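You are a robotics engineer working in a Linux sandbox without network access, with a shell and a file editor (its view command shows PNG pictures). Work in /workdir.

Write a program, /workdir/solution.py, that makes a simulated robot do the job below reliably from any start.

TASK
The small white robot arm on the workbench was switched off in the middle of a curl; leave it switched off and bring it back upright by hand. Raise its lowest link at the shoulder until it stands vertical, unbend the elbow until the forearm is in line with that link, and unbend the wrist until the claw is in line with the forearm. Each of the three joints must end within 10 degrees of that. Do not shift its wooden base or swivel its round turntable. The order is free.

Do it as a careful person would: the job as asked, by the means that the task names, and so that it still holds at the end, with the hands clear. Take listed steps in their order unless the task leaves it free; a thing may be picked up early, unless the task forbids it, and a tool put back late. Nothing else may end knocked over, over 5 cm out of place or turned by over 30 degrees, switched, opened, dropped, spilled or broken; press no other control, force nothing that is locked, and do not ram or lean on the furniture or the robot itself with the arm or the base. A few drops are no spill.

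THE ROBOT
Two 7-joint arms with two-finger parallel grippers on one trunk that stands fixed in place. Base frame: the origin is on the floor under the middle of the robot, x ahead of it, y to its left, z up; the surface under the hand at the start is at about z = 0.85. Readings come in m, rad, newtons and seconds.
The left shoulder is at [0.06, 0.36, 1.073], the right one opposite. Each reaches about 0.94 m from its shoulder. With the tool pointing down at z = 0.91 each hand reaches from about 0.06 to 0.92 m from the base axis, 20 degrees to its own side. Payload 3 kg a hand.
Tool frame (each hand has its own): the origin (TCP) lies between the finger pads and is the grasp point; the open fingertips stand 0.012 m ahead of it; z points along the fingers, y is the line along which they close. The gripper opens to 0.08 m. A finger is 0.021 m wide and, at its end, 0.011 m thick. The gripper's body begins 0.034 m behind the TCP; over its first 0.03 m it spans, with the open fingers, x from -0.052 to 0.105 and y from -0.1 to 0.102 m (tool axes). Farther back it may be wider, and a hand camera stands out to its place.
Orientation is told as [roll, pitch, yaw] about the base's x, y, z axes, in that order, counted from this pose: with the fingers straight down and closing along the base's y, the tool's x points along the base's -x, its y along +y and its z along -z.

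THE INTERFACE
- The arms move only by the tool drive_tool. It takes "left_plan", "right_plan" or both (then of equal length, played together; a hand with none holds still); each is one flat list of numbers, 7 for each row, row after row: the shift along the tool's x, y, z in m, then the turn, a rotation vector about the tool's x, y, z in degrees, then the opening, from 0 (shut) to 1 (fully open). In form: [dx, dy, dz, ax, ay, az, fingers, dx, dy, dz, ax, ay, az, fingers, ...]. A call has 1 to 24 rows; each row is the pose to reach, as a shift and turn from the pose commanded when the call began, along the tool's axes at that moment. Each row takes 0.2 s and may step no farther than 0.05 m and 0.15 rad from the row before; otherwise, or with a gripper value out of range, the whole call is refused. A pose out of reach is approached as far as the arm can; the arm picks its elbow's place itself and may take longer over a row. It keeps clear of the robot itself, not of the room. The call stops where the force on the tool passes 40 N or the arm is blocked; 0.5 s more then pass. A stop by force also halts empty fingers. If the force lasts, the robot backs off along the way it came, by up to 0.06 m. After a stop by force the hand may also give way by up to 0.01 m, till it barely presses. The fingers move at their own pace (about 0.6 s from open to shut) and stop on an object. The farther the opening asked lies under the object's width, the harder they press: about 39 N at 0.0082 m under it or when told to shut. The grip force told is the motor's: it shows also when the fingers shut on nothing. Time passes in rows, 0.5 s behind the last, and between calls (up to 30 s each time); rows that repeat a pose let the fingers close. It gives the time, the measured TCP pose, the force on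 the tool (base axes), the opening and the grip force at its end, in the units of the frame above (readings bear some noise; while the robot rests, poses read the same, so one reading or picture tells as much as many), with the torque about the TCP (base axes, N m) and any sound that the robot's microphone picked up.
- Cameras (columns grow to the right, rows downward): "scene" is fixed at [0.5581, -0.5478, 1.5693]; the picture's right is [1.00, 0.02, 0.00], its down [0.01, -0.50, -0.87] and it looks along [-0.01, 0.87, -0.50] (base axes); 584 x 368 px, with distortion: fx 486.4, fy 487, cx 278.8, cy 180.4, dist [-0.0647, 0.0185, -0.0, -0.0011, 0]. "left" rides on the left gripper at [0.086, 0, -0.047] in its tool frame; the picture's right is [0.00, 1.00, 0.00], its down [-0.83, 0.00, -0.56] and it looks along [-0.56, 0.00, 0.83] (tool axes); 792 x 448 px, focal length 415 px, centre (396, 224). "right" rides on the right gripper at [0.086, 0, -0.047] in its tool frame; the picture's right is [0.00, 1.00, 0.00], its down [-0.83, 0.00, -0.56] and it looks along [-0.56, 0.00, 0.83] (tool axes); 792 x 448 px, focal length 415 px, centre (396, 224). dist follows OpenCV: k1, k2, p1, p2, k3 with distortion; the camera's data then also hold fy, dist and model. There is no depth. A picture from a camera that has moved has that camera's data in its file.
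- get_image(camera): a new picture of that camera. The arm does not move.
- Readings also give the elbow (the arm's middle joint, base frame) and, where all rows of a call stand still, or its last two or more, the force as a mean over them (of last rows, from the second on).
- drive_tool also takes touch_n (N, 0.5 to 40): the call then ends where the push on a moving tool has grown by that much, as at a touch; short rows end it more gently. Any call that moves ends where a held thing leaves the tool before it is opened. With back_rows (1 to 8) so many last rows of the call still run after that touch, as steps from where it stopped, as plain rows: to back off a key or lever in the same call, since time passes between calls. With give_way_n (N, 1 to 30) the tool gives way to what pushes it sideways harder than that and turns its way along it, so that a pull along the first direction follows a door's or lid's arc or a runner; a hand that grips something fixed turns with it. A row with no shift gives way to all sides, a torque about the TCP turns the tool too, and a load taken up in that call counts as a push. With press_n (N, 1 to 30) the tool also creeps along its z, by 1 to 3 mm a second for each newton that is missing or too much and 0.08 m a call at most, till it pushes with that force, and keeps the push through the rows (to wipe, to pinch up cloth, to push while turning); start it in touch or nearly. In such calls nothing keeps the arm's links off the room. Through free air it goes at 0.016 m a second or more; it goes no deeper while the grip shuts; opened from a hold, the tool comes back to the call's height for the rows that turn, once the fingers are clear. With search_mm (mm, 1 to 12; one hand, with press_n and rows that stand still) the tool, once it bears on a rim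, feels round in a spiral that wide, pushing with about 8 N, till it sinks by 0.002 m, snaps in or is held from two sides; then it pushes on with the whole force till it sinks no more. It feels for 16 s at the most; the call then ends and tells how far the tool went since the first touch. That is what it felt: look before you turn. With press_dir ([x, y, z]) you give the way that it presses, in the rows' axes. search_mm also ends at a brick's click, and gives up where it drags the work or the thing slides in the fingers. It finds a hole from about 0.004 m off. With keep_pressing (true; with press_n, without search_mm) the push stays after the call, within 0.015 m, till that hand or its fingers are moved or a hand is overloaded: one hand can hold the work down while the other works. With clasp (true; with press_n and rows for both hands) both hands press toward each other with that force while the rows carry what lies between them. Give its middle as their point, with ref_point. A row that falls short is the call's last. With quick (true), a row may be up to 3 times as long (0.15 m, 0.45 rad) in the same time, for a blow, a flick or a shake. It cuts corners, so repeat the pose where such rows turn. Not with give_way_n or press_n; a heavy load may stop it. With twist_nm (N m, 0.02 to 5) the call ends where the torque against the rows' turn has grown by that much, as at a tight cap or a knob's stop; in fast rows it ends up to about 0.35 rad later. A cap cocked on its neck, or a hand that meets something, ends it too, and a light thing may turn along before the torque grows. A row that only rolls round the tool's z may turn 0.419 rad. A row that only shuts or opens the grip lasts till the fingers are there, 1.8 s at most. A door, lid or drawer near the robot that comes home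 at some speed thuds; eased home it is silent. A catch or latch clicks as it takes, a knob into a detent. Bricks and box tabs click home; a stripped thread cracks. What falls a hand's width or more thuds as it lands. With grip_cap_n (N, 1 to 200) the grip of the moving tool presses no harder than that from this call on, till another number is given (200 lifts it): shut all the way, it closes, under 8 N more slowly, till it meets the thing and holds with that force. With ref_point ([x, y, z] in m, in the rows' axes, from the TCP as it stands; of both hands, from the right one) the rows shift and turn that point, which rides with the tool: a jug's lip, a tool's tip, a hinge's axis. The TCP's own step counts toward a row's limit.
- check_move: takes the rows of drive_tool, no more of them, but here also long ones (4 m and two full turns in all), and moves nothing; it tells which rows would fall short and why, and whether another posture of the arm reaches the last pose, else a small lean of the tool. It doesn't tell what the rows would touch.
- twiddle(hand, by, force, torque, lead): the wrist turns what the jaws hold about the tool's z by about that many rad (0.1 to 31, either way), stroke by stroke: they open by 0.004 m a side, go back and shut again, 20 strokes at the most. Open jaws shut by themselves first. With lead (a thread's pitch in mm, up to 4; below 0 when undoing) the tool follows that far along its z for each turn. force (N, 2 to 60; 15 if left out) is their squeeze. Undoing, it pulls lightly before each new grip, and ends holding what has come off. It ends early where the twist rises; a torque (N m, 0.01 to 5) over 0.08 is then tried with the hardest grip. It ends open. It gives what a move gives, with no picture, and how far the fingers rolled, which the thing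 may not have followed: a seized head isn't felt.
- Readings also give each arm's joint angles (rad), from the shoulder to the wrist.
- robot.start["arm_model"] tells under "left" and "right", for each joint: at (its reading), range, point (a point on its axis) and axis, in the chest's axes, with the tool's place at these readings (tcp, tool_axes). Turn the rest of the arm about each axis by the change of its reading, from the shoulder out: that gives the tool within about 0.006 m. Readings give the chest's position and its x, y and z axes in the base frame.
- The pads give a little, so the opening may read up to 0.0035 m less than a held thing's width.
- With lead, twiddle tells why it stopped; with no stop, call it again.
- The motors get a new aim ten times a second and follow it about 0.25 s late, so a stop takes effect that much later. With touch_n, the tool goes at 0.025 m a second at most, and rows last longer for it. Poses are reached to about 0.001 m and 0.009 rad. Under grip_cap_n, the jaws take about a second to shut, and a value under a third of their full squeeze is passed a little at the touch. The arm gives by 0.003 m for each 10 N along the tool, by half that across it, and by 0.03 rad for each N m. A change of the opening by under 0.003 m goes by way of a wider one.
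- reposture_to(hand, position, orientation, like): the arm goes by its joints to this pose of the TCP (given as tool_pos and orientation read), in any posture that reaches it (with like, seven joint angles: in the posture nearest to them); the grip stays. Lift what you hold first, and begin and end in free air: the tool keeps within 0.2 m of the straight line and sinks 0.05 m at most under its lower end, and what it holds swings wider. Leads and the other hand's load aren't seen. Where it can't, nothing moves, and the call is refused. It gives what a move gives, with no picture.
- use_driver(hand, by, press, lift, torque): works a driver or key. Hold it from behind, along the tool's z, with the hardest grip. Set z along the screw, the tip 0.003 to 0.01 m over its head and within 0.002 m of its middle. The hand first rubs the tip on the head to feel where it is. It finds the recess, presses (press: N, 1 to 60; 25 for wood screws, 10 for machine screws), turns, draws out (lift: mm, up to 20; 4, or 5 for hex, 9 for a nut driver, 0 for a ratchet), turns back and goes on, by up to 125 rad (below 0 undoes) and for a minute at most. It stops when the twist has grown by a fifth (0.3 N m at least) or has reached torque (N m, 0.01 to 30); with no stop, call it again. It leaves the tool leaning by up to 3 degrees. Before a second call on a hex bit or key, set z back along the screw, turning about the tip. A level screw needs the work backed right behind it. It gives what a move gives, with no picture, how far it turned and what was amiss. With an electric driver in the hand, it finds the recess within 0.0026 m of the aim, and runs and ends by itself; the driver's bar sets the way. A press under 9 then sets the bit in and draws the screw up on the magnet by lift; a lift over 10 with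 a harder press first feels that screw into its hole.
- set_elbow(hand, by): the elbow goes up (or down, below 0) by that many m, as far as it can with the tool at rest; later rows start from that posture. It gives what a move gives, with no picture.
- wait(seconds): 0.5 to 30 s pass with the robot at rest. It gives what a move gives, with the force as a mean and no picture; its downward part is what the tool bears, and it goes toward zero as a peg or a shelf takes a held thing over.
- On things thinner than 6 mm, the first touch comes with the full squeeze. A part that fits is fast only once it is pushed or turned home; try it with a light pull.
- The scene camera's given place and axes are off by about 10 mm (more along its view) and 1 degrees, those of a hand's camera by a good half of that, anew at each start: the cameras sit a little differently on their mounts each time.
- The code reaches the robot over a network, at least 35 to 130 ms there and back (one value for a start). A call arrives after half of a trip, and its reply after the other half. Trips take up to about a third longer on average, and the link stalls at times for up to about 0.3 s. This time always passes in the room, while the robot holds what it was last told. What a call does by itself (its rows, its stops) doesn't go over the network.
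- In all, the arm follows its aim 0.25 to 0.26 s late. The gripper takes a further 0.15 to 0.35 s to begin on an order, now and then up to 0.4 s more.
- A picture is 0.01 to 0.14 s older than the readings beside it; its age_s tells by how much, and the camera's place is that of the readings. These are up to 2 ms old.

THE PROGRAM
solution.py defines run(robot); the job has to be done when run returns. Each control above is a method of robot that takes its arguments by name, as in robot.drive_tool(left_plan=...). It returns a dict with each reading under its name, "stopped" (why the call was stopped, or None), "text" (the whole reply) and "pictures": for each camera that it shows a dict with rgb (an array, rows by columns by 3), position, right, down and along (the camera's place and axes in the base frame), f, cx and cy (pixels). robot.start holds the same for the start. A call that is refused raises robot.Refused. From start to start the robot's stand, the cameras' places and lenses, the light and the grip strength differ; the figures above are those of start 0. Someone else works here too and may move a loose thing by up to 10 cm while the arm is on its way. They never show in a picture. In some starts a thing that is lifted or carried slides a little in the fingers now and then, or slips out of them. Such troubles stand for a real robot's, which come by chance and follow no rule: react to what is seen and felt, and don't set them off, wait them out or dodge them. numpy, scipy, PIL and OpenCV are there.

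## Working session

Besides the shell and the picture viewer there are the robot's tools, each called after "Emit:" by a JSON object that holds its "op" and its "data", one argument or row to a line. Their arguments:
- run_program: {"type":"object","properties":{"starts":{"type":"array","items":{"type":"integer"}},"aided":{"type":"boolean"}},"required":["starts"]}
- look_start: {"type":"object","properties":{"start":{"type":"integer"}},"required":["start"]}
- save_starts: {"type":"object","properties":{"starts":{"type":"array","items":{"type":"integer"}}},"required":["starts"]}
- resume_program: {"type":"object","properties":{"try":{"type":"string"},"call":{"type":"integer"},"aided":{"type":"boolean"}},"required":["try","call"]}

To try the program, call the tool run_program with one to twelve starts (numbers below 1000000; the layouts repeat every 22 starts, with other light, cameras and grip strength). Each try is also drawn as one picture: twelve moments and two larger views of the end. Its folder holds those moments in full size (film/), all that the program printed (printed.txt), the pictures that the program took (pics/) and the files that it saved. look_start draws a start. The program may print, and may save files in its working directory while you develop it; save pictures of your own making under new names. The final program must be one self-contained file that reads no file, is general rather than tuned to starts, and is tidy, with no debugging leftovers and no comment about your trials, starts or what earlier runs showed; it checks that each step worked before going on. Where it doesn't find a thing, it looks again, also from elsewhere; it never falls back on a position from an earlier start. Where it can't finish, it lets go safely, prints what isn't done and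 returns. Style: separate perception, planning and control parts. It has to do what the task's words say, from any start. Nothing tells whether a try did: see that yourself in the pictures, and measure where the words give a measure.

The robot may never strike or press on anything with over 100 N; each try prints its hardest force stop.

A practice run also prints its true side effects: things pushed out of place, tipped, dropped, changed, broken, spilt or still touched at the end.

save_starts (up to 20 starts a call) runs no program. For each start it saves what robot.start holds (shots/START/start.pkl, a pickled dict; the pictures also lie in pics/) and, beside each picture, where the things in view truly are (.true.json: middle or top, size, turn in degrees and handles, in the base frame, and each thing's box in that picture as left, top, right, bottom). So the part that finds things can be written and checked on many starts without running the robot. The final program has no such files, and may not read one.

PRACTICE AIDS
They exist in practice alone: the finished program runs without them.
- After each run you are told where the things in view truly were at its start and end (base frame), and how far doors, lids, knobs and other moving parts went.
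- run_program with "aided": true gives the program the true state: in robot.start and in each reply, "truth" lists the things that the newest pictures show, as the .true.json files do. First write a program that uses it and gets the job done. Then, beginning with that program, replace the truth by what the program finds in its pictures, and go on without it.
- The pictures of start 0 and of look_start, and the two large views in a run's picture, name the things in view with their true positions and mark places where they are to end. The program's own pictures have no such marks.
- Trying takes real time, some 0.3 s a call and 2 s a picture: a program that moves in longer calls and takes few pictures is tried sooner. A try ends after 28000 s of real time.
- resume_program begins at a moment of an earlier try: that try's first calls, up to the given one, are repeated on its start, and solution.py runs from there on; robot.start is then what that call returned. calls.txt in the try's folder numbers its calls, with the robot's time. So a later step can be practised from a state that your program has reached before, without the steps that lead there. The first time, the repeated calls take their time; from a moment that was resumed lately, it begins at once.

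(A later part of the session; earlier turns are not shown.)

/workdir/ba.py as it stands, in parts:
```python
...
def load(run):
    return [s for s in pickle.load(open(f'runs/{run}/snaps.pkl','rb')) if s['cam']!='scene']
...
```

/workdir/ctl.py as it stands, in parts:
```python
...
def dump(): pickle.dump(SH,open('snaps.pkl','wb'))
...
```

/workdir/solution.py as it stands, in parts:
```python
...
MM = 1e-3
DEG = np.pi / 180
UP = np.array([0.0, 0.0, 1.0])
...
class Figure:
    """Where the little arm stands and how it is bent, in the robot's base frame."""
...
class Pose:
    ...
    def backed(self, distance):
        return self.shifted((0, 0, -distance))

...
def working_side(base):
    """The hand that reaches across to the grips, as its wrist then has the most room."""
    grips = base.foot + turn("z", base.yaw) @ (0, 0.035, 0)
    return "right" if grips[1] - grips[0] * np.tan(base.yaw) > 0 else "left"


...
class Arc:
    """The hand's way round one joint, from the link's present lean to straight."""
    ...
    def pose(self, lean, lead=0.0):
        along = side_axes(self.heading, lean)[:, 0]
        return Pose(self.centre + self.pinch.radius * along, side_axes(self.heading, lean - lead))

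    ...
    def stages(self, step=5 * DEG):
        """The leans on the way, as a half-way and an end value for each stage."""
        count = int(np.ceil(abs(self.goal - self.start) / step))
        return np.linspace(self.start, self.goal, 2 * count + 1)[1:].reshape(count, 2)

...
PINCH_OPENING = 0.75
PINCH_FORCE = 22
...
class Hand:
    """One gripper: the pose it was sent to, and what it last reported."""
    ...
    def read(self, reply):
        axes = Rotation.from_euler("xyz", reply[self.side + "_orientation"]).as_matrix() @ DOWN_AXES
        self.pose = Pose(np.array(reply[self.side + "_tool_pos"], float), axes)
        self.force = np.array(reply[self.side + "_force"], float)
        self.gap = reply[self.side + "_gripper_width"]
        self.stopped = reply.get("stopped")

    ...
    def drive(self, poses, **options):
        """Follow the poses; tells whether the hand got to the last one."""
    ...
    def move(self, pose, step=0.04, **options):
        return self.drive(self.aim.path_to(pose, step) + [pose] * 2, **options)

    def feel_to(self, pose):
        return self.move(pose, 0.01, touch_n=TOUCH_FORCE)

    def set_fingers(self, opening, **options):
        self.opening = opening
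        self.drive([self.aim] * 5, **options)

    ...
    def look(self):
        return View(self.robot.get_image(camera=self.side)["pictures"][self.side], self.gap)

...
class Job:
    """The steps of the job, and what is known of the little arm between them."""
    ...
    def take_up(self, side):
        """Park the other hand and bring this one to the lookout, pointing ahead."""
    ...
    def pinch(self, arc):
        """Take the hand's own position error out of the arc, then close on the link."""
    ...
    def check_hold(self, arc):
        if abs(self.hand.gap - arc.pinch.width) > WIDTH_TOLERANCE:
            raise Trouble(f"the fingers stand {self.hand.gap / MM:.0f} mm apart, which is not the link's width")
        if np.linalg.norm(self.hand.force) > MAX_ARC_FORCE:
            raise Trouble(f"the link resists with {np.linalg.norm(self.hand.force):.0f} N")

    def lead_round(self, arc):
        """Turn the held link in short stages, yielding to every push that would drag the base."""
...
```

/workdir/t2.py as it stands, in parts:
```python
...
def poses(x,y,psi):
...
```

```bash
cd /workdir && head -c 1500 runs/011_start11876/calls.txt; echo; sed -n '64,84p' runs/011_start11876/calls.txt | cut -c1-400; ls runs/011_start11876 runs/011_start11876/pics | head -60
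```

```text
1 6.5 s drive_tool
2 8.9 s drive_tool
3 12.4 s reposture_to
4 14.3 s drive_tool
5 14.4 s get_image
6 20.7 s drive_tool
7 20.7 s get_image
8 23.1 s drive_tool
9 23.2 s get_image
10 25.6 s drive_tool
11 25.7 s get_image
12 30.9 s check_move
13 32.6 s drive_tool
14 32.7 s get_image
15 37.1 s drive_tool
16 37.1 s get_image
17 40.7 s drive_tool
18 41.9 s drive_tool
19 45.8 s drive_tool
20 47.2 s drive_tool
21 48.5 s drive_tool
22 49.9 s drive_tool
23 52.0 s drive_tool
24 53.4 s drive_tool
25 54.7 s drive_tool
26 56.1 s drive_tool
27 57.4 s drive_tool
28 59.4 s drive_tool
29 61.6 s drive_tool
30 64.1 s drive_tool
31 64.2 s get_image
32 66.6 s drive_tool
33 66.6 s get_image
34 69.3 s check_move
35 72.0 s drive_tool
36 72.1 s get_image
37 76.3 s drive_tool
38 76.3 s get_image
39 79.8 s drive_tool
40 81.0 s drive_tool
41 85.1 s drive_tool
42 86.5 s drive_tool
43 88.3 s drive_tool
44 90.5 s drive_tool
45 91.8 s drive_tool
46 93.2 s drive_tool
47 94.5 s drive_tool
48 95.9 s drive_tool
49 97.3 s drive_tool
50 98.8 s drive_tool
51 100.2 s drive_tool
52 101.7 s drive_tool
53 103.0 s drive_tool
54 104.4 s drive_tool
55 106.5 s drive_tool
56 108.7 s drive_tool
57 111.3 s drive_tool
58 111.3 s get_image
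59 113.7 s drive_tool
60 113.8 s get_image
61 116.7 s check_move
62 119.1 s drive_tool
63 119.2 s get_image
64 123.6 s drive_tool
65 123.7 s get_image
66 127.4 s drive_tool
67 128.6 s drive_tool
68 132.9 s drive_tool
69 134.3 s drive_tool
70 138.4 s drive_tool
71 140.8 s drive_tool
72 142.3 s 
64 123.6 s drive_tool
65 123.7 s get_image
66 127.4 s drive_tool
67 128.6 s drive_tool
68 132.9 s drive_tool
69 134.3 s drive_tool
70 138.4 s drive_tool
71 140.8 s drive_tool
72 142.3 s drive_tool
73 142.4 s get_image
74 144.8 s drive_tool
75 144.9 s get_image
76 147.6 s check_move
77 150.0 s drive_tool
78 150.0 s get_image
79 154.5 s drive_tool
80 154.6 s get_image
81 158.2 s drive_tool
82 159.3 s drive_tool
83 163.4 s drive_tool
84 164.8 s drive_tool
runs/011_start11876:
calls.txt
film
film.png
pics
printed.txt
solution.py

runs/011_start11876/pics:
000_left.json
000_left.png
000_right.json
000_right.png
000_scene.json
000_scene.png
007_left.json
007_left.png
010_left.json
010_left.png
012_left.json
012_left.png
014_left.json
014_left.png
018_left.json
018_left.png
021_left.json
021_left.png
040_left.json
040_left.png
042_left.json
042_left.png
046_left.json
046_left.png
049_left.json
049_left.png
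074_left.json
074_left.png
076_left.json
076_left.png
080_left.json
080_left.png
083_left.json
083_left.png
093_left.json
093_left.png
095_left.json
095_left.png
099_left.json
099_left.png
101_left.json
101_left.png
121_left.json
121_left.png
124_left.json
124_left.png
```

```bash
cd /workdir && cp solution.py final_v1.py && cat > log_tail.py <<'EOF'

import pickle
_L=[];_st={'ph':'','j':-1}
_read=Hand.read
def _r(self,reply):
    _read(self,reply);self.rep={k:v for k,v in reply.items() if k not in('pictures','text')}
Hand.read=_r
_drive=Hand.drive
def _d(self,poses,**kw):
    ok=_drive(self,poses,**kw)
    _L.append(dict(_st,side=self.side,rep=self.rep,aim=(poses[-1].position,poses[-1].axes),pose=(self.pose.position,self.pose.axes),n=len(poses),ok=ok));return ok
Hand.drive=_d
def _wrap(name):
    f=getattr(Job,name)
    def g(self,arc):
        _st.update(ph=name,j=arc.joint,centre=arc.centre.copy())
        try: return f(self,arc)
        finally: _st.update(ph='')
    setattr(Job,name,g)
for _n in ('approach','pinch','lead_round','let_go'): _wrap(_n)
_run=run
def run(robot):
    try: _run(robot)
    finally: pickle.dump(_L,open('log.pkl','wb'))
EOF
cat > showlog.py <<'EOF'
import pickle,sys,numpy as np
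from scipy.spatial.transform import Rotation as R
np.set_printoptions(precision=1,suppress=True,linewidth=200,formatter={'float':'{:5.1f}'.format})
for run in sys.argv[1:]:
    print(run)
    for e in pickle.load(open(f'runs/{run}/log.pkl','rb')):
        if not e['ph']: continue
        r=e['rep'];s=e['side'];A=e['aim'][1];T={t['name']:t for t in r.get('truth') or []}
        tr=''
        for n in ('upper arm link','forearm link','wrist link'):
            if n in T: tr+=f" {n[0]}{T[n]['now']:.1f}{(np.array(T[n]['pivot'][:2])*1000).round(1).tolist() if n==list(k for k in ('upper arm link','forearm link','wrist link') if k in T)[0] else ''}"
        print(e['j'],e['ph'][:5],'%5.1f'%np.degrees(np.arctan2(A[1,0],A[2,0])),'F',np.array(r[s+'_force'])@A,'T',np.array(r[s+'_wrist_torque'])@A*100,'errW',(e['pose'][0]-e['aim'][0])*1000,np.degrees(R.from_matrix(A.T@e['pose'][1]).as_rotvec()),tr)
EOF
cat src/*.py log_tail.py > solution.py
```

```text
(no output)
```

Emit:
{"op": "run_program", "data": {
  "starts": [11876,7308],
  "aided": true
}}

```text
start 11876: the program ran to its end; ended at 180 s after 100 calls; force stops 0; side effects: none; picture: runs/012_start11876/film.png
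truly, at the start (base frame, m): upper arm link middle [0.67, -0.022, 1.0], turned to 35.0 degrees (shut -90.0, open 90.0); forearm link middle [0.67, 0.061, 1.039], turned to 60.0 degrees (shut -75.0, open 105.0); wrist link middle [0.671, 0.128, 1.013], turned to 50.0 degrees (shut -90.0, open 90.0); long nylon spacer middle [0.864, 0.137, 1.197], turned -90.0 degrees; short linear bearing middle [0.873, 0.478, 1.168], turned -91.0 degrees; hex bolt middle [0.888, 0.125, 1.186], turned 88.0 degrees; small parts bin middle [0.924, 0.255, 1.183], turned -90.0 degrees; claw finger middle [0.659, 0.146, 0.987], slid to 0.0 (shut 0.0, open 0.017); large parts bin middle [0.907, 0.125, 1.211], turned -90.0 degrees; hex bolt middle [0.912, 0.126, 1.187], turned -95.0 degrees; large parts bin middle [0.907, 0.493, 1.168], turned -90.0 degrees; ball bearing middle [0.915, 0.515, 1.179], turned -13.0 degrees; hex bolt middle [0.934, 0.124, 1.187], turned 93.0 degrees; ball bearing middle [0.914, 0.514, 1.167], turned -24.0 degrees; hex nut middle [0.904, 0.389, 1.064], turned 12.0 degrees; long linear bearing middle [0.947, 0.472, 1.181], turned -89.0 degrees
truly, at the end (base frame, m): upper arm link middle [0.673, -0.061, 1.012], turned to -1.0 degrees (shut -90.0, open 90.0); forearm link middle [0.673, -0.063, 1.117], turned to -0.8 degrees (shut -75.0, open 105.0); wrist link middle [0.674, -0.066, 1.196], turned to -0.2 degrees (shut -90.0, open 90.0); claw finger middle [0.663, -0.067, 1.227], slid to 0.0 (shut 0.0, open 0.017); arm power switch middle [0.581, 0.013, 0.89], slid to 0.0 (shut 0.0, open 0.014); curl key middle [0.582, -0.033, 0.884], slid to -0.0 (shut 0.0, open 0.002)
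truly, parts that move: upper arm link turns from -90 (shut) to 90 (open) degrees: 35 at the start, -2 to 35 on the way, -1 at the end; forearm link turns from -75 (shut) to 105 (open) degrees: 60 at the start, -0.9 to 60.4 on the way, -0.8 at the end; wrist link turns from -90 (shut) to 90 (open) degrees: 50 at the start, -0.2 to 51.5 on the way, -0.2 at the end; claw finger slides from 0 (shut) to 17 (open) mm: 0 at the start, 0 to 0 on the way, 0 at the end; arm power switch slides from 0 (shut) to 14 (open) mm: 0 at the start, 0 to 0 on the way, 0 at the end; curl key slides from 0 (shut) to 2 (open) mm: -0 at the start, -0 to -0 on the way, -0 at the end; home key slides from 0 (shut) to 2 (open) mm: -0 at the start, -0 to -0 on the way, -0 at the end; grip key slides from 0 (shut) to 2 (open) mm: -0 at the start, -0 to -0 on the way, -0 at the end
At the wrist, the link resists with 9 N; looking again.
Done: the shoulder is -0.7 degrees from straight.
Done: the elbow is -1.0 degrees from straight.
Done: the wrist is +0.5 degrees from straight.
The base is 3.6 mm from where it was found, and the turntable has turned by -0.0 degrees.

start 7308: the program ran to its end; ended at 150 s after 86 calls; force stops 0; side effects: none; picture: runs/012_start7308/film.png
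truly, at the start (base frame, m): upper arm link middle [0.67, -0.071, 1.0], turned to 35.0 degrees (shut -90.0, open 90.0); forearm link middle [0.67, 0.011, 1.039], turned to 60.0 degrees (shut -75.0, open 105.0); wrist link middle [0.671, 0.078, 1.013], turned to 50.0 degrees (shut -90.0, open 90.0); claw finger middle [0.659, 0.096, 0.987], slid to 0.0 (shut 0.0, open 0.017); long nylon spacer middle [0.864, 0.087, 1.197], turned -90.0 degrees; turn dial middle [0.573, -0.175, 0.893], turned to 0.0 degrees (shut -70.0, open 70.0)
truly, at the end (base frame, m): upper arm link middle [0.67, -0.109, 1.012], turned to 0.6 degrees (shut -90.0, open 90.0); forearm link middle [0.67, -0.107, 1.117], turned to 0.4 degrees (shut -75.0, open 105.0); wrist link middle [0.671, -0.106, 1.196], turned to -0.7 degrees (shut -90.0, open 90.0); claw finger middle [0.659, -0.106, 1.227], slid to 0.0 (shut 0.0, open 0.017); arm power switch middle [0.578, -0.037, 0.89], slid to 0.0 (shut 0.0, open 0.014)
truly, parts that move: upper arm link turns from -90 (shut) to 90 (open) degrees: 35 at the start, -0.1 to 35 on the way, 0.6 at the end; forearm link turns from -75 (shut) to 105 (open) degrees: 60 at the start, 0.3 to 60.4 on the way, 0.4 at the end; wrist link turns from -90 (shut) to 90 (open) degrees: 50 at the start, -0.7 to 51.3 on the way, -0.7 at the end; claw finger slides from 0 (shut) to 17 (open) mm: 0 at the start, 0 to 0 on the way, 0 at the end; turn dial turns from -70 (shut) to 70 (open) degrees: 0 at the start, 0 to 0 on the way, 0 at the end; arm power switch slides from 0 (shut) to 14 (open) mm: 0 at the start, 0 to 0 on the way, 0 at the end; curl key slides from 0 (shut) to 2 (open) mm: -0 at the start, -0 to -0 on the way, -0 at the end; home key slides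 from 0 (shut) to 2 (open) mm: -0 at the start, -0 to -0 on the way, -0 at the end
Done: the shoulder is +0.8 degrees from straight.
Done: the elbow is +0.3 degrees from straight.
Done: the wrist is +0.0 degrees from straight.
The base is 0.7 mm from where it was found, and the turntable has turned by -0.6 degrees.
```

```bash
cd /workdir && cp final_v1.py solution.py && python showlog.py 012_start11876 | cut -c1-170
```

```text
012_start11876
0 appro  35.2 F [  0.1   0.2  -0.1] T [ -4.2   0.7   1.0] errW [  0.2   0.5  -0.7] [ -0.1   0.2  -0.1]  u35.0[670.0, -60.0] f60.0 w50.0
0 appro  35.2 F [  0.6  -0.2   0.2] T [  0.8   0.6   0.0] errW [  1.0  -0.5   0.2] [ -0.1   0.1  -0.1]  u35.0[670.0, -60.0] f60.0 w50.0
0 appro  35.2 F [  1.2  -0.5  -0.1] T [ -2.2  -0.3   2.0] errW [  1.2  -0.9   1.3] [ -0.1   0.1  -0.1]  u35.0[670.0, -60.0] f60.0 w50.0
0 pinch  35.2 F [  0.2  -0.2   0.1] T [  1.2  -1.6  -4.0] errW [  1.5  -2.1   1.5] [ -0.1   0.1  -0.1]  u35.0[670.0, -60.0] f60.0 w50.0
0 pinch  35.2 F [  1.3  -2.7  -1.1] T [ -2.5   1.9   2.0] errW [  1.2  -1.0   0.7] [ -0.0   0.1   0.0]  u34.5[670.0, -60.0] f60.1 w50.0
0 lead_  28.9 F [  3.1   0.9   0.4] T [ -1.8   1.3 -14.0] errW [  1.3  -1.3   1.2] [  0.0   0.1  -0.4]  u29.8[670.0, -60.0] f60.1 w50.1
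0 lead_  24.5 F [ -0.7  -0.6   3.0] T [  8.5   0.6 -18.0] errW [  1.2  -0.3   0.3] [  0.2   0.1  -0.5]  u26.3[670.0, -60.0] f60.2 w50.1
0 lead_  20.0 F [ -0.3  -2.7  -0.8] T [  5.3   3.0   4.0] errW [  0.6  -0.5   0.7] [  0.3   0.0   0.0]  u21.7[670.0, -60.0] f60.2 w50.1
0 lead_  15.2 F [ -2.7  -2.8   1.5] T [ -1.3  -6.6  -8.0] errW [  1.0  -0.8   0.9] [  0.2   0.1  -0.2]  u17.2[670.0, -60.0] f60.2 w50.2
0 lead_  10.3 F [ -1.0  -0.5  -1.7] T [  1.0   0.2   6.0] errW [  1.0  -1.0   1.0] [  0.3   0.0  -0.4]  u12.6[670.0, -60.0] f60.3 w50.2
0 lead_   5.8 F [ -2.9  -2.7  -1.4] T [ -0.5   5.0   4.0] errW [  1.1  -1.2   1.1] [  0.3   0.1  -0.1]  u8.1[670.0, -60.0] f60.3 w50.3
0 lead_   1.0 F [  2.3   0.4   0.8] T [  2.9   7.0 -18.0] errW [  1.0  -0.9   1.1] [  0.4   0.3  -0.4]  u3.8[670.0, -60.0] f60.3 w50.3
0 lead_  -3.4 F [  2.8  -1.2  -0.2] T [  2.1   0.9 -16.0] errW [  1.0  -0.2   1.1] [  0.3   0.0  -0.5]  u-0.2[670.0, -60.0] f60.4 w50.4
0 let_g  -3.4 F [  0.2  -0.3  -0.7] T [  1.1   1.9  -4.0] errW [  1.2  -0.2   0.0] [  0.3  -0.2  -0.1]  u-0.4[670.0, -60.0] f60.4 w50.4
0 let_g  -3.4 F [ -0.6  -0.2  -0.3] T [ -2.1  -0.9   3.0] errW [ -1.2  -0.9   0.0] [  0.3  -0.2  -0.1]  u-0.4[670.0, -60.0] f60.4 w50.4
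1 appro  60.1 F [ -0.3   0.7  -0.3] T [ -0.1  -2.2  -0.0] errW [  0.0  -1.1  -1.7] [ -0.0   0.3  -0.2]  u-0.4[670.0, -60.0] f60.4 w50.4
1 appro  60.1 F [ -0.1  -0.1  -0.3] T [  0.1   2.2  -3.0] errW [  0.7  -0.9  -0.0] [ -0.0   0.3  -0.2]  u-0.4[670.0, -60.0] f60.4 w50.4
1 appro  60.1 F [ -1.0  -0.6   0.3] T [  5.0   0.6  -0.0] errW [ -0.7   0.0   0.3] [ -0.0   0.3  -0.2]  u-0.4[670.0, -60.0] f60.4 w50.4
1 pinch  60.1 F [ -0.3  -0.4  -0.3] T [  0.5   0.9   3.0] errW [  0.2  -0.3   0.7] [ -0.0   0.3  -0.2]  u-0.4[670.0, -60.0] f60.4 w50.4
1 pinch  60.1 F [ -2.0  -2.7   0.3] T [-14.9  12.0  19.1] errW [  0.1  -0.2  -0.3] [  0.0   0.4   0.2]  u-0.8[670.0, -60.0] f60.3 w50.5
1 lead_  54.6 F [ -3.1  -5.1  -1.0] T [ -8.5   3.6   9.0] errW [ -0.1  -0.7  -0.0] [ -0.2   0.3   0.1]  u-1.0[670.0, -60.0] f55.4 w50.5
1 lead_  49.5 F [ -3.1  -1.7   0.5] T [  1.2   2.9   5.0] errW [ -0.2  -0.5  -0.0] [ -0.2   0.3  -0.2]  u-1.3[670.0, -59.0] f50.9 w50.6
1 lead_  44.6 F [ -4.1  -4.3   0.1] T [  4.3  -0.0   3.0] errW [  0.0  -0.7   0.2] [ -0.1   0.2  -0.2]  u-1.3[670.0, -59.0] f46.2 w50.7
1 lead_  39.5 F [ -4.3  -3.1   0.2] T [ -4.1   1.8  10.0] errW [  0.1  -0.8   0.4] [ -0.1   0.1  -0.2]  u-1.4[670.0, -59.0] f41.5 w50.7
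1 lead_  34.5 F [ -3.8  -1.2  -1.7] T [  7.8  -4.3 -11.0] errW [  0.4   0.0   0.6] [ -0.2   0.1  -0.4]  u-1.3[670.0, -59.0] f36.9 w50.8
1 lead_  29.7 F [ -4.5  -1.8  -0.2] T [  2.1   2.4  -1.0] errW [  0.6   0.8   1.0] [ -0.0   0.1  -0.1]  u-1.1[670.0, -58.0] f31.7 w50.8
1 lead_  24.8 F [  1.5  -1.3   0.7] T [  3.4  -5.0   1.0] errW [  0.7   0.3   1.3] [ -0.1   0.0  -0.4]  u-1.3[670.0, -58.0] f27.4 w50.9
1 lead_  20.0 F [ -2.7   0.8   1.9] T [ -3.0   5.3  -8.0] errW [  0.8  -0.6   1.1] [ -0.0   0.0  -0.4]  u-1.6[670.0, -58.0] f22.8 w50.9
1 lead_  15.3 F [  0.3  -0.5  -1.1] T [  0.6  -6.0  -3.0] errW [  0.5  -1.1   1.4] [ -0.1  -0.0  -0.1]  u-1.8[670.0, -58.0] f18.1 w51.0
1 lead_  10.5 F [ -3.8   1.5   0.0] T [  1.4  -7.8 -13.0] errW [  0.6  -1.6   1.2] [ -0.0   0.0  -0.2]  u-2.0[670.0, -58.0] f13.7 w51.0
1 lead_   5.8 F [ -4.2   0.3  -1.8] T [  0.8   2.1  -3.0] errW [  0.6  -0.9   1.5] [ -0.0   0.1  -0.6]  u-1.8[670.0, -58.0] f9.2 w51.1
1 lead_   1.1 F [ -0.6  -0.6   2.4] T [ -1.8 -10.0  -9.0] errW [  1.2  -0.6   1.8] [  0.0   0.1  -0.4]  u-1.6[670.0, -58.0] f4.2 w51.1
1 lead_  -3.7 F [  2.5   1.6   1.7] T [  4.0  -0.2 -10.0] errW [  1.0  -0.3   1.7] [  0.0   0.0  -0.4]  u-1.4[670.0, -58.0] f-0.8 w51.2
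1 let_g  -3.7 F [  0.3  -0.2  -0.1] T [ -1.1  -1.9   1.0] errW [  0.2  -0.6   0.7] [  0.0   0.0  -0.4]  u-1.4[670.0, -58.0] f-0.7 w51.2
1 let_g  -3.7 F [  0.1   0.2  -0.5] T [  0.9  -1.1  -2.0] errW [  0.2  -2.9  -0.8] [  0.1   0.0  -0.4]  u-1.4[670.0, -58.0] f-0.7 w51.2
2 appro  49.5 F [ -0.4  -1.1   0.0] T [  1.7  -4.1   2.0] errW [  0.7  -0.1  -0.4] [  0.0   0.3  -0.4]  u-1.4[670.0, -58.0] f-0.7 w51.2
2 appro  49.5 F [  0.7   0.8  -0.7] T [ -0.4  -3.6   1.0] errW [  0.8   0.7  -1.5] [  0.0   0.3  -0.3]  u-1.4[670.0, -58.0] f-0.7 w51.2
2 appro  49.5 F [  0.1  -0.3   0.9] T [  0.9  -2.1   1.0] errW [  0.9   0.3  -1.1] [  0.0   0.3  -0.3]  u-1.4[670.0, -58.0] f-0.7 w51.2
2 pinch  49.5 F [  0.4  -0.3  -0.1] T [ -0.5  -2.2  -2.0] errW [  0.8   0.1  -1.1] [  0.0   0.3  -0.3]  u-1.4[670.0, -58.0] f-0.7 w51.2
2 pinch  49.5 F [ -2.2  -1.4  -0.5] T [ -5.0  -1.0  18.0] errW [  0.9  -0.0  -1.8] [  0.0   0.3   0.0]  u-1.6[670.0, -58.0] f-0.8 w51.5
2 lead_  44.5 F [ -6.3  -6.4  -0.1] T [ -7.7  12.2  14.9] errW [  1.9   0.5  -0.3] [ -0.0   0.2  -0.0]  u-1.6[672.0, -59.0] f-0.8 w46.3
2 let_g  44.5 F [  0.4   0.4   0.4] T [  2.8  -1.4   2.0] errW [  1.5   0.4  -1.2] [  0.2   0.1  -0.0]  u-1.1[673.0, -60.0] f-0.8 w45.8
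2 let_g  44.5 F [ -0.1  -0.6  -0.6] T [ -0.7   2.1   2.0] errW [ -1.5  -0.1   1.2] [  0.2   0.0  -0.1]  u-1.1[673.0, -60.0] f-0.8 w45.8
2 appro  44.3 F [  0.4  -0.1   0.8] T [  0.7  -0.7   0.0] errW [ -1.3   0.8   1.1] [ -0.1   0.2  -0.1]  u-1.1[673.0, -60.0] f-0.8 w45.8
2 appro  44.3 F [ -0.1   0.0   0.2] T [ -2.1   0.7  -0.0] errW [ -0.3  -0.3   1.8] [ -0.1   0.2  -0.1]  u-1.1[673.0, -60.0] f-0.8 w45.8
2 appro  44.3 F [  0.6  -0.9  -0.1] T [ -1.4   2.9   4.0] errW [ -0.4  -0.9   1.7] [ -0.1   0.2  -0.1]  u-1.1[673.0, -60.0] f-0.8 w45.8
2 pinch  44.3 F [  0.6  -0.6  -1.1] T [ -0.0  -2.8  -3.0] errW [ -0.1  -1.4   1.4] [ -0.1   0.2  -0.1]  u-1.1[673.0, -60.0] f-0.8 w45.8
2 pinch  44.3 F [ -1.8  -1.5  -0.2] T [ -2.8   2.9  11.0] errW [ -0.1  -1.4   0.9] [ -0.1   0.1   0.2]  u-1.3[673.0, -60.0] f-0.9 w45.9
2 lead_  39.3 F [ -1.1  -0.9  -0.7] T [  3.6   0.4  12.0] errW [  0.6  -1.0   1.0] [ -0.1   0.2  -0.1]  u-1.3[673.0, -60.0] f-0.9 w41.2
2 lead_  34.7 F [ -6.3  -3.0  -1.4] T [ -5.6   4.6   9.0] errW [  0.8   0.1   1.0] [ -0.0   0.1  -0.1]  u-1.1[673.0, -59.0] f-0.8 w36.3
2 lead_  29.9 F [ -0.9   0.0   0.8] T [  1.8  -7.1   6.0] errW [  1.1   0.2   1.7] [  0.0   0.1  -0.1]  u-1.0[673.0, -59.0] f-0.8 w31.6
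2 lead_  25.3 F [  3.0   1.5   0.4] T [  5.2  -6.4  -4.0] errW [  1.1  -0.3   1.6] [ -0.0   0.1  -0.3]  u-1.2[673.0, -59.0] f-0.8 w27.4
2 lead_  20.8 F [  3.7   1.5   1.8] T [  5.7 -15.0  -6.0] errW [  0.8   0.4   1.3] [  0.1   0.1  -0.3]  u-1.0[673.0, -59.0] f-0.8 w22.7
2 lead_  16.3 F [  3.1   1.3   0.2] T [  1.4 -12.1  -6.0] errW [  0.8   0.6   1.0] [  0.1   0.1  -0.2]  u-0.9[673.0, -59.0] f-0.8 w18.0
2 lead_  11.7 F [  4.1   0.6   0.1] T [ -1.0   4.9  -1.0] errW [  0.7  -0.3   0.6] [ -0.0   0.1  -0.6]  u-1.1[673.0, -59.0] f-0.8 w14.1
2 lead_   7.2 F [  0.2   0.5  -0.4] T [ -0.0   8.1  -1.0] errW [  0.5   0.0   0.5] [  0.1   0.1  -0.5]  u-1.1[673.0, -59.0] f-0.8 w9.4
2 lead_   2.6 F [ -0.9  -0.4  -1.5] T [ -0.5  11.0   1.0] errW [  0.7   0.5   0.5] [  0.2   0.1  -0.2]  u-0.9[673.0, -59.0] f-0.8 w4.4
2 lead_  -2.0 F [  1.3   0.3   0.6] T [ -1.4 -10.0   2.0] errW [  0.8   0.1   0.5] [  0.1  -0.0  -0.0]  u-1.0[673.0, -59.0] f-0.8 w-0.2
2 let_g  -2.0 F [ -0.6   0.5  -0.0] T [  2.1   1.9   1.0] errW [  0.8   0.1   0.5] [  0.1  -0.0  -0.1]  u-1.0[673.0, -59.0] f-0.8 w-0.2
2 let_g  -2.0 F [ -0.2  -0.6  -0.7] T [ -3.0   0.1   0.0] errW [  1.8  -0.6   0.1] [  0.1  -0.0  -0.1]  u-1.0[673.0, -59.0] f-0.8 w-0.2
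```

```bash
cd /workdir && cat > e6.py <<'EOF'

def run(robot):
    np.set_printoptions(linewidth=200,formatter={'float':'{:5.1f}'.format})
    T={t['name']:t for t in robot.start['truth']}
    f=Figure(np.array(T['upper arm link']['pivot'])-[0,0,.095],0.,0.,np.radians([0,0,50.]))
    j=Job(robot);j.take_up(working_side(f));h=j.hand
    out=open('free.txt','w')
    for joint,b in ((2,[0,0,50]),(1,[0,60,0])):
        f.bends=np.radians(b);a=Arc(f,joint);E=[]
        for rep in range(3):
            h.move(a.pose(a.start).backed(0.12));h.feel_to(a.pose(a.start).backed(0.07))
            if rep==2:
                h.move(a.pose(a.start+8*DEG).backed(0.07));h.move(a.pose(a.start).backed(0.07))
            e=[(h.pose.position-h.aim.position)*1000]
            h.drive([h.aim]*5);e.append((h.pose.position-h.aim.position)*1000)
            for m,end in a.stages():
                h.drive([a.pose(l).backed(0.07) for l in (m,end,end,end)]);e.append((h.pose.position-h.aim.position)*1000)
            E.append(e)
        for row in np.hstack(E): print(row[:3],row[3:6],row[6:],file=out)
        print(file=out)
    out.close()
EOF
cat src/*.py e6.py > solution.py
```

```text
(no output)
```

Emit:
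{"op": "run_program", "data": {
  "starts": [11876],
  "aided": true
}}

```text
start 11876: the program ran to its end; ended at 150 s after 94 calls; force stops 0; side effects: none; picture: runs/013_start11876/film.png
truly, at the start (base frame, m): upper arm link middle [0.67, -0.022, 1.0], turned to 35.0 degrees (shut -90.0, open 90.0); forearm link middle [0.67, 0.061, 1.039], turned to 60.0 degrees (shut -75.0, open 105.0); wrist link middle [0.671, 0.128, 1.013], turned to 50.0 degrees (shut -90.0, open 90.0); long nylon spacer middle [0.864, 0.137, 1.197], turned -90.0 degrees; short linear bearing middle [0.873, 0.478, 1.168], turned -91.0 degrees; hex bolt middle [0.888, 0.125, 1.186], turned 88.0 degrees; small parts bin middle [0.924, 0.255, 1.183], turned -90.0 degrees; claw finger middle [0.659, 0.146, 0.987], slid to 0.0 (shut 0.0, open 0.017); large parts bin middle [0.907, 0.125, 1.211], turned -90.0 degrees; hex bolt middle [0.912, 0.126, 1.187], turned -95.0 degrees; large parts bin middle [0.907, 0.493, 1.168], turned -90.0 degrees; ball bearing middle [0.915, 0.515, 1.179], turned -13.0 degrees; hex bolt middle [0.934, 0.124, 1.187], turned 93.0 degrees; ball bearing middle [0.914, 0.514, 1.167], turned -24.0 degrees; hex nut middle [0.904, 0.389, 1.064], turned 12.0 degrees; long linear bearing middle [0.947, 0.472, 1.181], turned -89.0 degrees
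truly, at the end (base frame, m): upper arm link middle [0.67, -0.022, 1.0], turned to 35.0 degrees (shut -90.0, open 90.0); forearm link middle [0.67, 0.061, 1.039], turned to 60.0 degrees (shut -75.0, open 105.0); wrist link middle [0.671, 0.128, 1.013], turned to 50.0 degrees (shut -90.0, open 90.0); arm turntable middle [0.67, -0.06, 0.923], turned to 0.0 degrees (shut -135.0, open 135.0); home key middle [0.579, -0.06, 0.884], slid to -0.0 (shut 0.0, open 0.002); turn dial middle [0.573, -0.125, 0.893], turned to 0.0 degrees (shut -70.0, open 70.0); grip key middle [0.579, -0.087, 0.884], slid to -0.0 (shut 0.0, open 0.002); curl key middle [0.579, -0.033, 0.884], slid to -0.0 (shut 0.0, open 0.002); arm power switch middle [0.578, 0.013, 0.89], slid to 0.0 (shut 0.0, open 0.014); white robot arm middle [0.642, -0.06, 0.881], turned -90.0 degrees; claw finger middle [0.659, 0.146, 0.987], slid to 0.0 (shut 0.0, open 0.017); long nylon spacer middle [0.864, 0.137, 1.197], turned -90.0 degrees; hex bolt middle [0.888, 0.125, 1.186], turned 88.0 degrees; screwdriver chuck middle [0.874, -0.069, 0.864], turned to -0.0 degrees (shut 0.0, open 360.0); hex bolt middle [0.912, 0.126, 1.187], turned -95.0 degrees; steel parts dish middle [0.73, -0.32, 0.871], turned -90.0 degrees
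truly, parts that move: upper arm link turns from -90 (shut) to 90 (open) degrees: 35 at the start, 35 to 35 on the way, 35 at the end; forearm link turns from -75 (shut) to 105 (open) degrees: 60 at the start, 60 to 60 on the way, 60 at the end; wrist link turns from -90 (shut) to 90 (open) degrees: 50 at the start, 50 to 50 on the way, 50 at the end; claw finger slides from 0 (shut) to 17 (open) mm: 0 at the start, 0 to 0 on the way, 0 at the end; arm power switch slides from 0 (shut) to 14 (open) mm: 0 at the start, 0 to 0 on the way, 0 at the end; curl key slides from 0 (shut) to 2 (open) mm: -0 at the start, -0 to -0 on the way, -0 at the end; home key slides from 0 (shut) to 2 (open) mm: -0 at the start, -0 to -0 on the way, -0 at the end; arm turntable turns from -135 (shut) to 135 (open) degrees: 0 at the start, 0 to 0 on the way, 0 at the end
```

```bash
cd /workdir && cp final_v1.py solution.py; cat runs/013_start11876/free.txt
```

```text
[  0.2  -0.8   0.0] [ -0.1  -0.3  -0.6] [ -1.0  -1.1   0.9]
[  0.1  -0.8   0.0] [ -0.2  -0.3  -0.6] [ -1.0  -1.2   0.8]
[ -0.7  -0.9   0.2] [  0.2   0.1  -0.4] [ -0.5  -0.6   1.1]
[ -1.2  -0.1  -0.1] [  0.3  -0.2   0.0] [ -0.5  -1.1   0.1]
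[  0.3  -0.7  -0.1] [  0.1  -0.6   0.1] [ -0.2  -1.6   0.2]
[ -0.7  -0.7   0.0] [ -1.0  -0.4   0.0] [ -0.1  -1.8   0.7]
[ -0.4  -1.3   0.8] [ -1.2  -1.3  -0.3] [  0.6  -2.2   1.2]
[ -0.4  -0.6   0.1] [ -1.5  -1.1   0.4] [  0.1  -1.4   1.5]
[ -0.7  -1.0  -0.8] [ -0.2  -1.1  -0.1] [ -0.5  -1.4   0.9]
[ -0.7  -0.6   0.2] [ -0.5  -1.1   0.5] [ -0.5  -1.6   0.2]
[ -0.5  -1.6   0.5] [ -1.1  -2.4   0.4] [ -0.9  -0.7   0.8]
[  0.1  -0.8   0.4] [ -1.4  -1.4   0.7] [ -1.1  -2.0   0.7]

[ -0.1  -1.9   0.2] [ -1.0  -0.7   0.7] [ -0.3  -1.9  -0.6]
[ -0.1  -1.9   0.2] [ -1.0  -0.7   0.8] [ -0.3  -1.8  -0.6]
[ -0.2  -1.9  -0.1] [ -0.9  -1.3  -0.2] [ -0.5  -1.4  -0.8]
[ -0.2  -1.9  -1.4] [ -0.6  -1.9  -0.2] [ -0.4  -1.6  -0.3]
[  0.0  -1.8   0.8] [  0.0  -1.5  -0.3] [  0.1  -1.9  -0.8]
[  0.9  -0.9   0.5] [  0.3  -1.4  -0.4] [ -0.2  -1.6  -0.3]
[  1.0  -1.3   1.0] [  0.5  -1.0  -1.1] [ -0.5  -1.7  -0.5]
[ -0.3  -1.6  -0.3] [ -0.1  -1.5  -0.3] [ -0.2  -1.6  -0.7]
[ -0.3  -0.8   0.1] [  0.7  -1.5  -0.9] [  0.6  -2.0  -0.1]
[ -0.3  -1.9  -0.3] [  0.3  -1.7  -0.2] [  0.6  -2.9  -0.3]
[ -0.5  -2.8  -0.2] [ -0.3  -1.9  -0.3] [ -0.3  -2.8  -1.5]
[ -0.9  -2.5  -0.1] [  0.1  -1.5  -0.9] [  1.4  -2.5  -1.0]
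[  0.1  -2.1   0.6] [ -0.2  -1.9  -0.4] [  0.2  -2.0  -0.8]
[ -0.1  -1.4   0.9] [ -0.5  -1.9   0.2] [  0.6  -1.6  -0.3]
[ -0.1  -2.4   0.7] [ -0.7  -2.5   0.0] [ -0.3  -1.6   0.0]
```

```bash
cd /workdir && cat > e7.py <<'EOF'

import os,pickle
_read=Hand.read
def _r(self,reply):
    _read(self,reply);self.T={t['name']:t for t in reply.get('truth') or []}
Hand.read=_r
VAR=[None,(5,3.),(10,3.),(10,0.),(20,3.),(10,5.)]
def lead_new(self,arc,step,bear,F):
    hand=self.hand;sense=np.sign(arc.start-arc.goal)
    lead=sense*np.radians([2.5,1.7,0.3])[arc.joint];goal=arc.goal+sense*arc.pinch.overrun
    n=int(np.ceil(abs(goal-arc.start)/(step*DEG)));k=2 if step<=10 else 4
    shift=0.07*MM*(hand.force-bear*UP)
    for leans in np.linspace(arc.start,goal,k*n+1)[1:].reshape(n,k):
        shift=shift+0.07*MM*(hand.force-bear*UP)
        P=[arc.pose(l,lead) for l in [*leans,leans[-1],leans[-1]]]
        hand.drive([Pose(p.position+shift,p.axes) for p in P]);self.check_hold(arc)
def run(robot):
    rng=np.random.default_rng();seed=int(os.getcwd().split('start')[-1])
    T={t['name']:t for t in robot.start['truth']}
    f=Figure(np.array(T['upper arm link']['pivot'])-[0,0,.095],0.,0.,np.radians([35,60,50.]))
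    j=Job(robot);j.take_up(working_side(f));h=j.hand;h.look();h.drive([h.aim]);F=[];L=[]
    j.check_hold=lambda arc:F.append(h.force)
    names=('upper arm link','forearm link','wrist link')
    def state():
        T=h.T;yaw=(T['white robot arm']['turned']+90 if 'turned' in T['white robot arm'] else 0)
        ax=np.array(T['upper arm link']['axis']);ax=ax*np.sign(ax[0])
        return np.array(T['upper arm link']['pivot']),np.arctan2(ax[1],ax[0]),np.radians([T[n]['now'] for n in names]),T['arm turntable']['now']
    def one(joint,var,goal=None):
        p,hd,b,sw=state();F.clear()
        a=Arc(Figure(p-[0,0,.095]+rng.normal(0,.0003,3),hd,0.,b+rng.normal(0,.2*DEG,3)),joint)
        if goal is not None: a.goal=b[:joint].sum()+goal*DEG;a.lead=-a.pinch.lead
        g=a.pose(a.start);h.opening=PINCH_OPENING;h.move(g.backed(.06));h.move(g,0.015)
        a.centre=a.centre+h.aim.position-h.pose.position;h.move(a.pose(a.start));h.set_fingers(0.,grip_cap_n=PINCH_FORCE);F.append(h.force)
        if VAR[var]: lead_new(j,a,*VAR[var],F)
        else: j.lead_round(a)
        h.set_fingers(PINCH_OPENING);h.move(h.aim.backed(.06),.02)
        if goal is None: L.append(dict(joint=joint,var=var,before=(p,hd,b,sw),after=state(),F=np.array(F)));pickle.dump(L,open('cyc.pkl','wb'))
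    h.move(Arc(f,0).pose(35*DEG).backed(.12))
    for c in range(len(VAR)):
        for joint in range(3): one(joint,(c+seed)%len(VAR))
        if c<len(VAR)-1:
            for joint in (2,1,0): one(joint,2,(35,60,50)[joint])
EOF
python - <<'EOF'
import pickle
s=pickle.load(open('/workdir/runs/007_start4/snaps.pkl','rb'))[0]
for t in s['rep']['truth']:
    if t['name'] in('upper arm link','white robot arm','arm turntable'): print(t)
EOF
cat src/*.py e7.py > solution.py
```

```text
{'name': 'upper arm link', 'centre': [0.67, -0.071, 1.0], 'handles': [[0.67, -0.076, 0.994]], 'moves': 'turns', 'axis': [-1.0, 0.0, 0.0], 'pivot': [0.67, -0.11, 0.945], 'now': 35.0, 'shut_open': [-90.0, 90.0]}
```

```bash
cd /workdir && python - <<'EOF'
s=open('e7.py').read()
s=s.replace("T=h.T;yaw=(T['white robot arm']['turned']+90 if 'turned' in T['white robot arm'] else 0)","T=h.T").replace("T['arm turntable']['now']","T.get('arm turntable',{'now':np.nan})['now']")
open('e7.py','w').write(s)
EOF
cat src/*.py e7.py > solution.py
cat > cyc.py <<'EOF'
import pickle,glob,sys,numpy as np
L=[e for p in sys.argv[1:] for f in glob.glob(f'runs/{p}*/cyc.pkl') for e in pickle.load(open(f,'rb'))]
for v in sorted({e['var'] for e in L}):
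  for j in range(3):
    E=[e for e in L if e['var']==v and e['joint']==j]
    if not E: continue
    d=[np.linalg.norm(e['after'][0]-e['before'][0])*1000 for e in E];hd=[abs(np.degrees(e['after'][1]-e['before'][1])) for e in E]
    b=np.degrees([e['after'][2] for e in E]);F=np.vstack([e['F'][1:] for e in E])
    print(v,j,len(E),'shift %.1f max %.1f'%(np.mean(d),max(d)),'head %.1f max %.1f'%(np.mean(hd),max(hd)),'bend %.1f+-%.1f'%(b[:,j].mean(),b[:,j].std()),'sh %.1f'%b[:,0].mean(),'Fmean',F.mean(0).round(1),'sd',F.std(0).round(1),'Fz %.1f..%.1f'%(F[:,2].min(),F[:,2].max()),'Fh %.1f'%np.hypot(F[:,0],F[:,1]).max())
EOF
```

```text
(no output)
```

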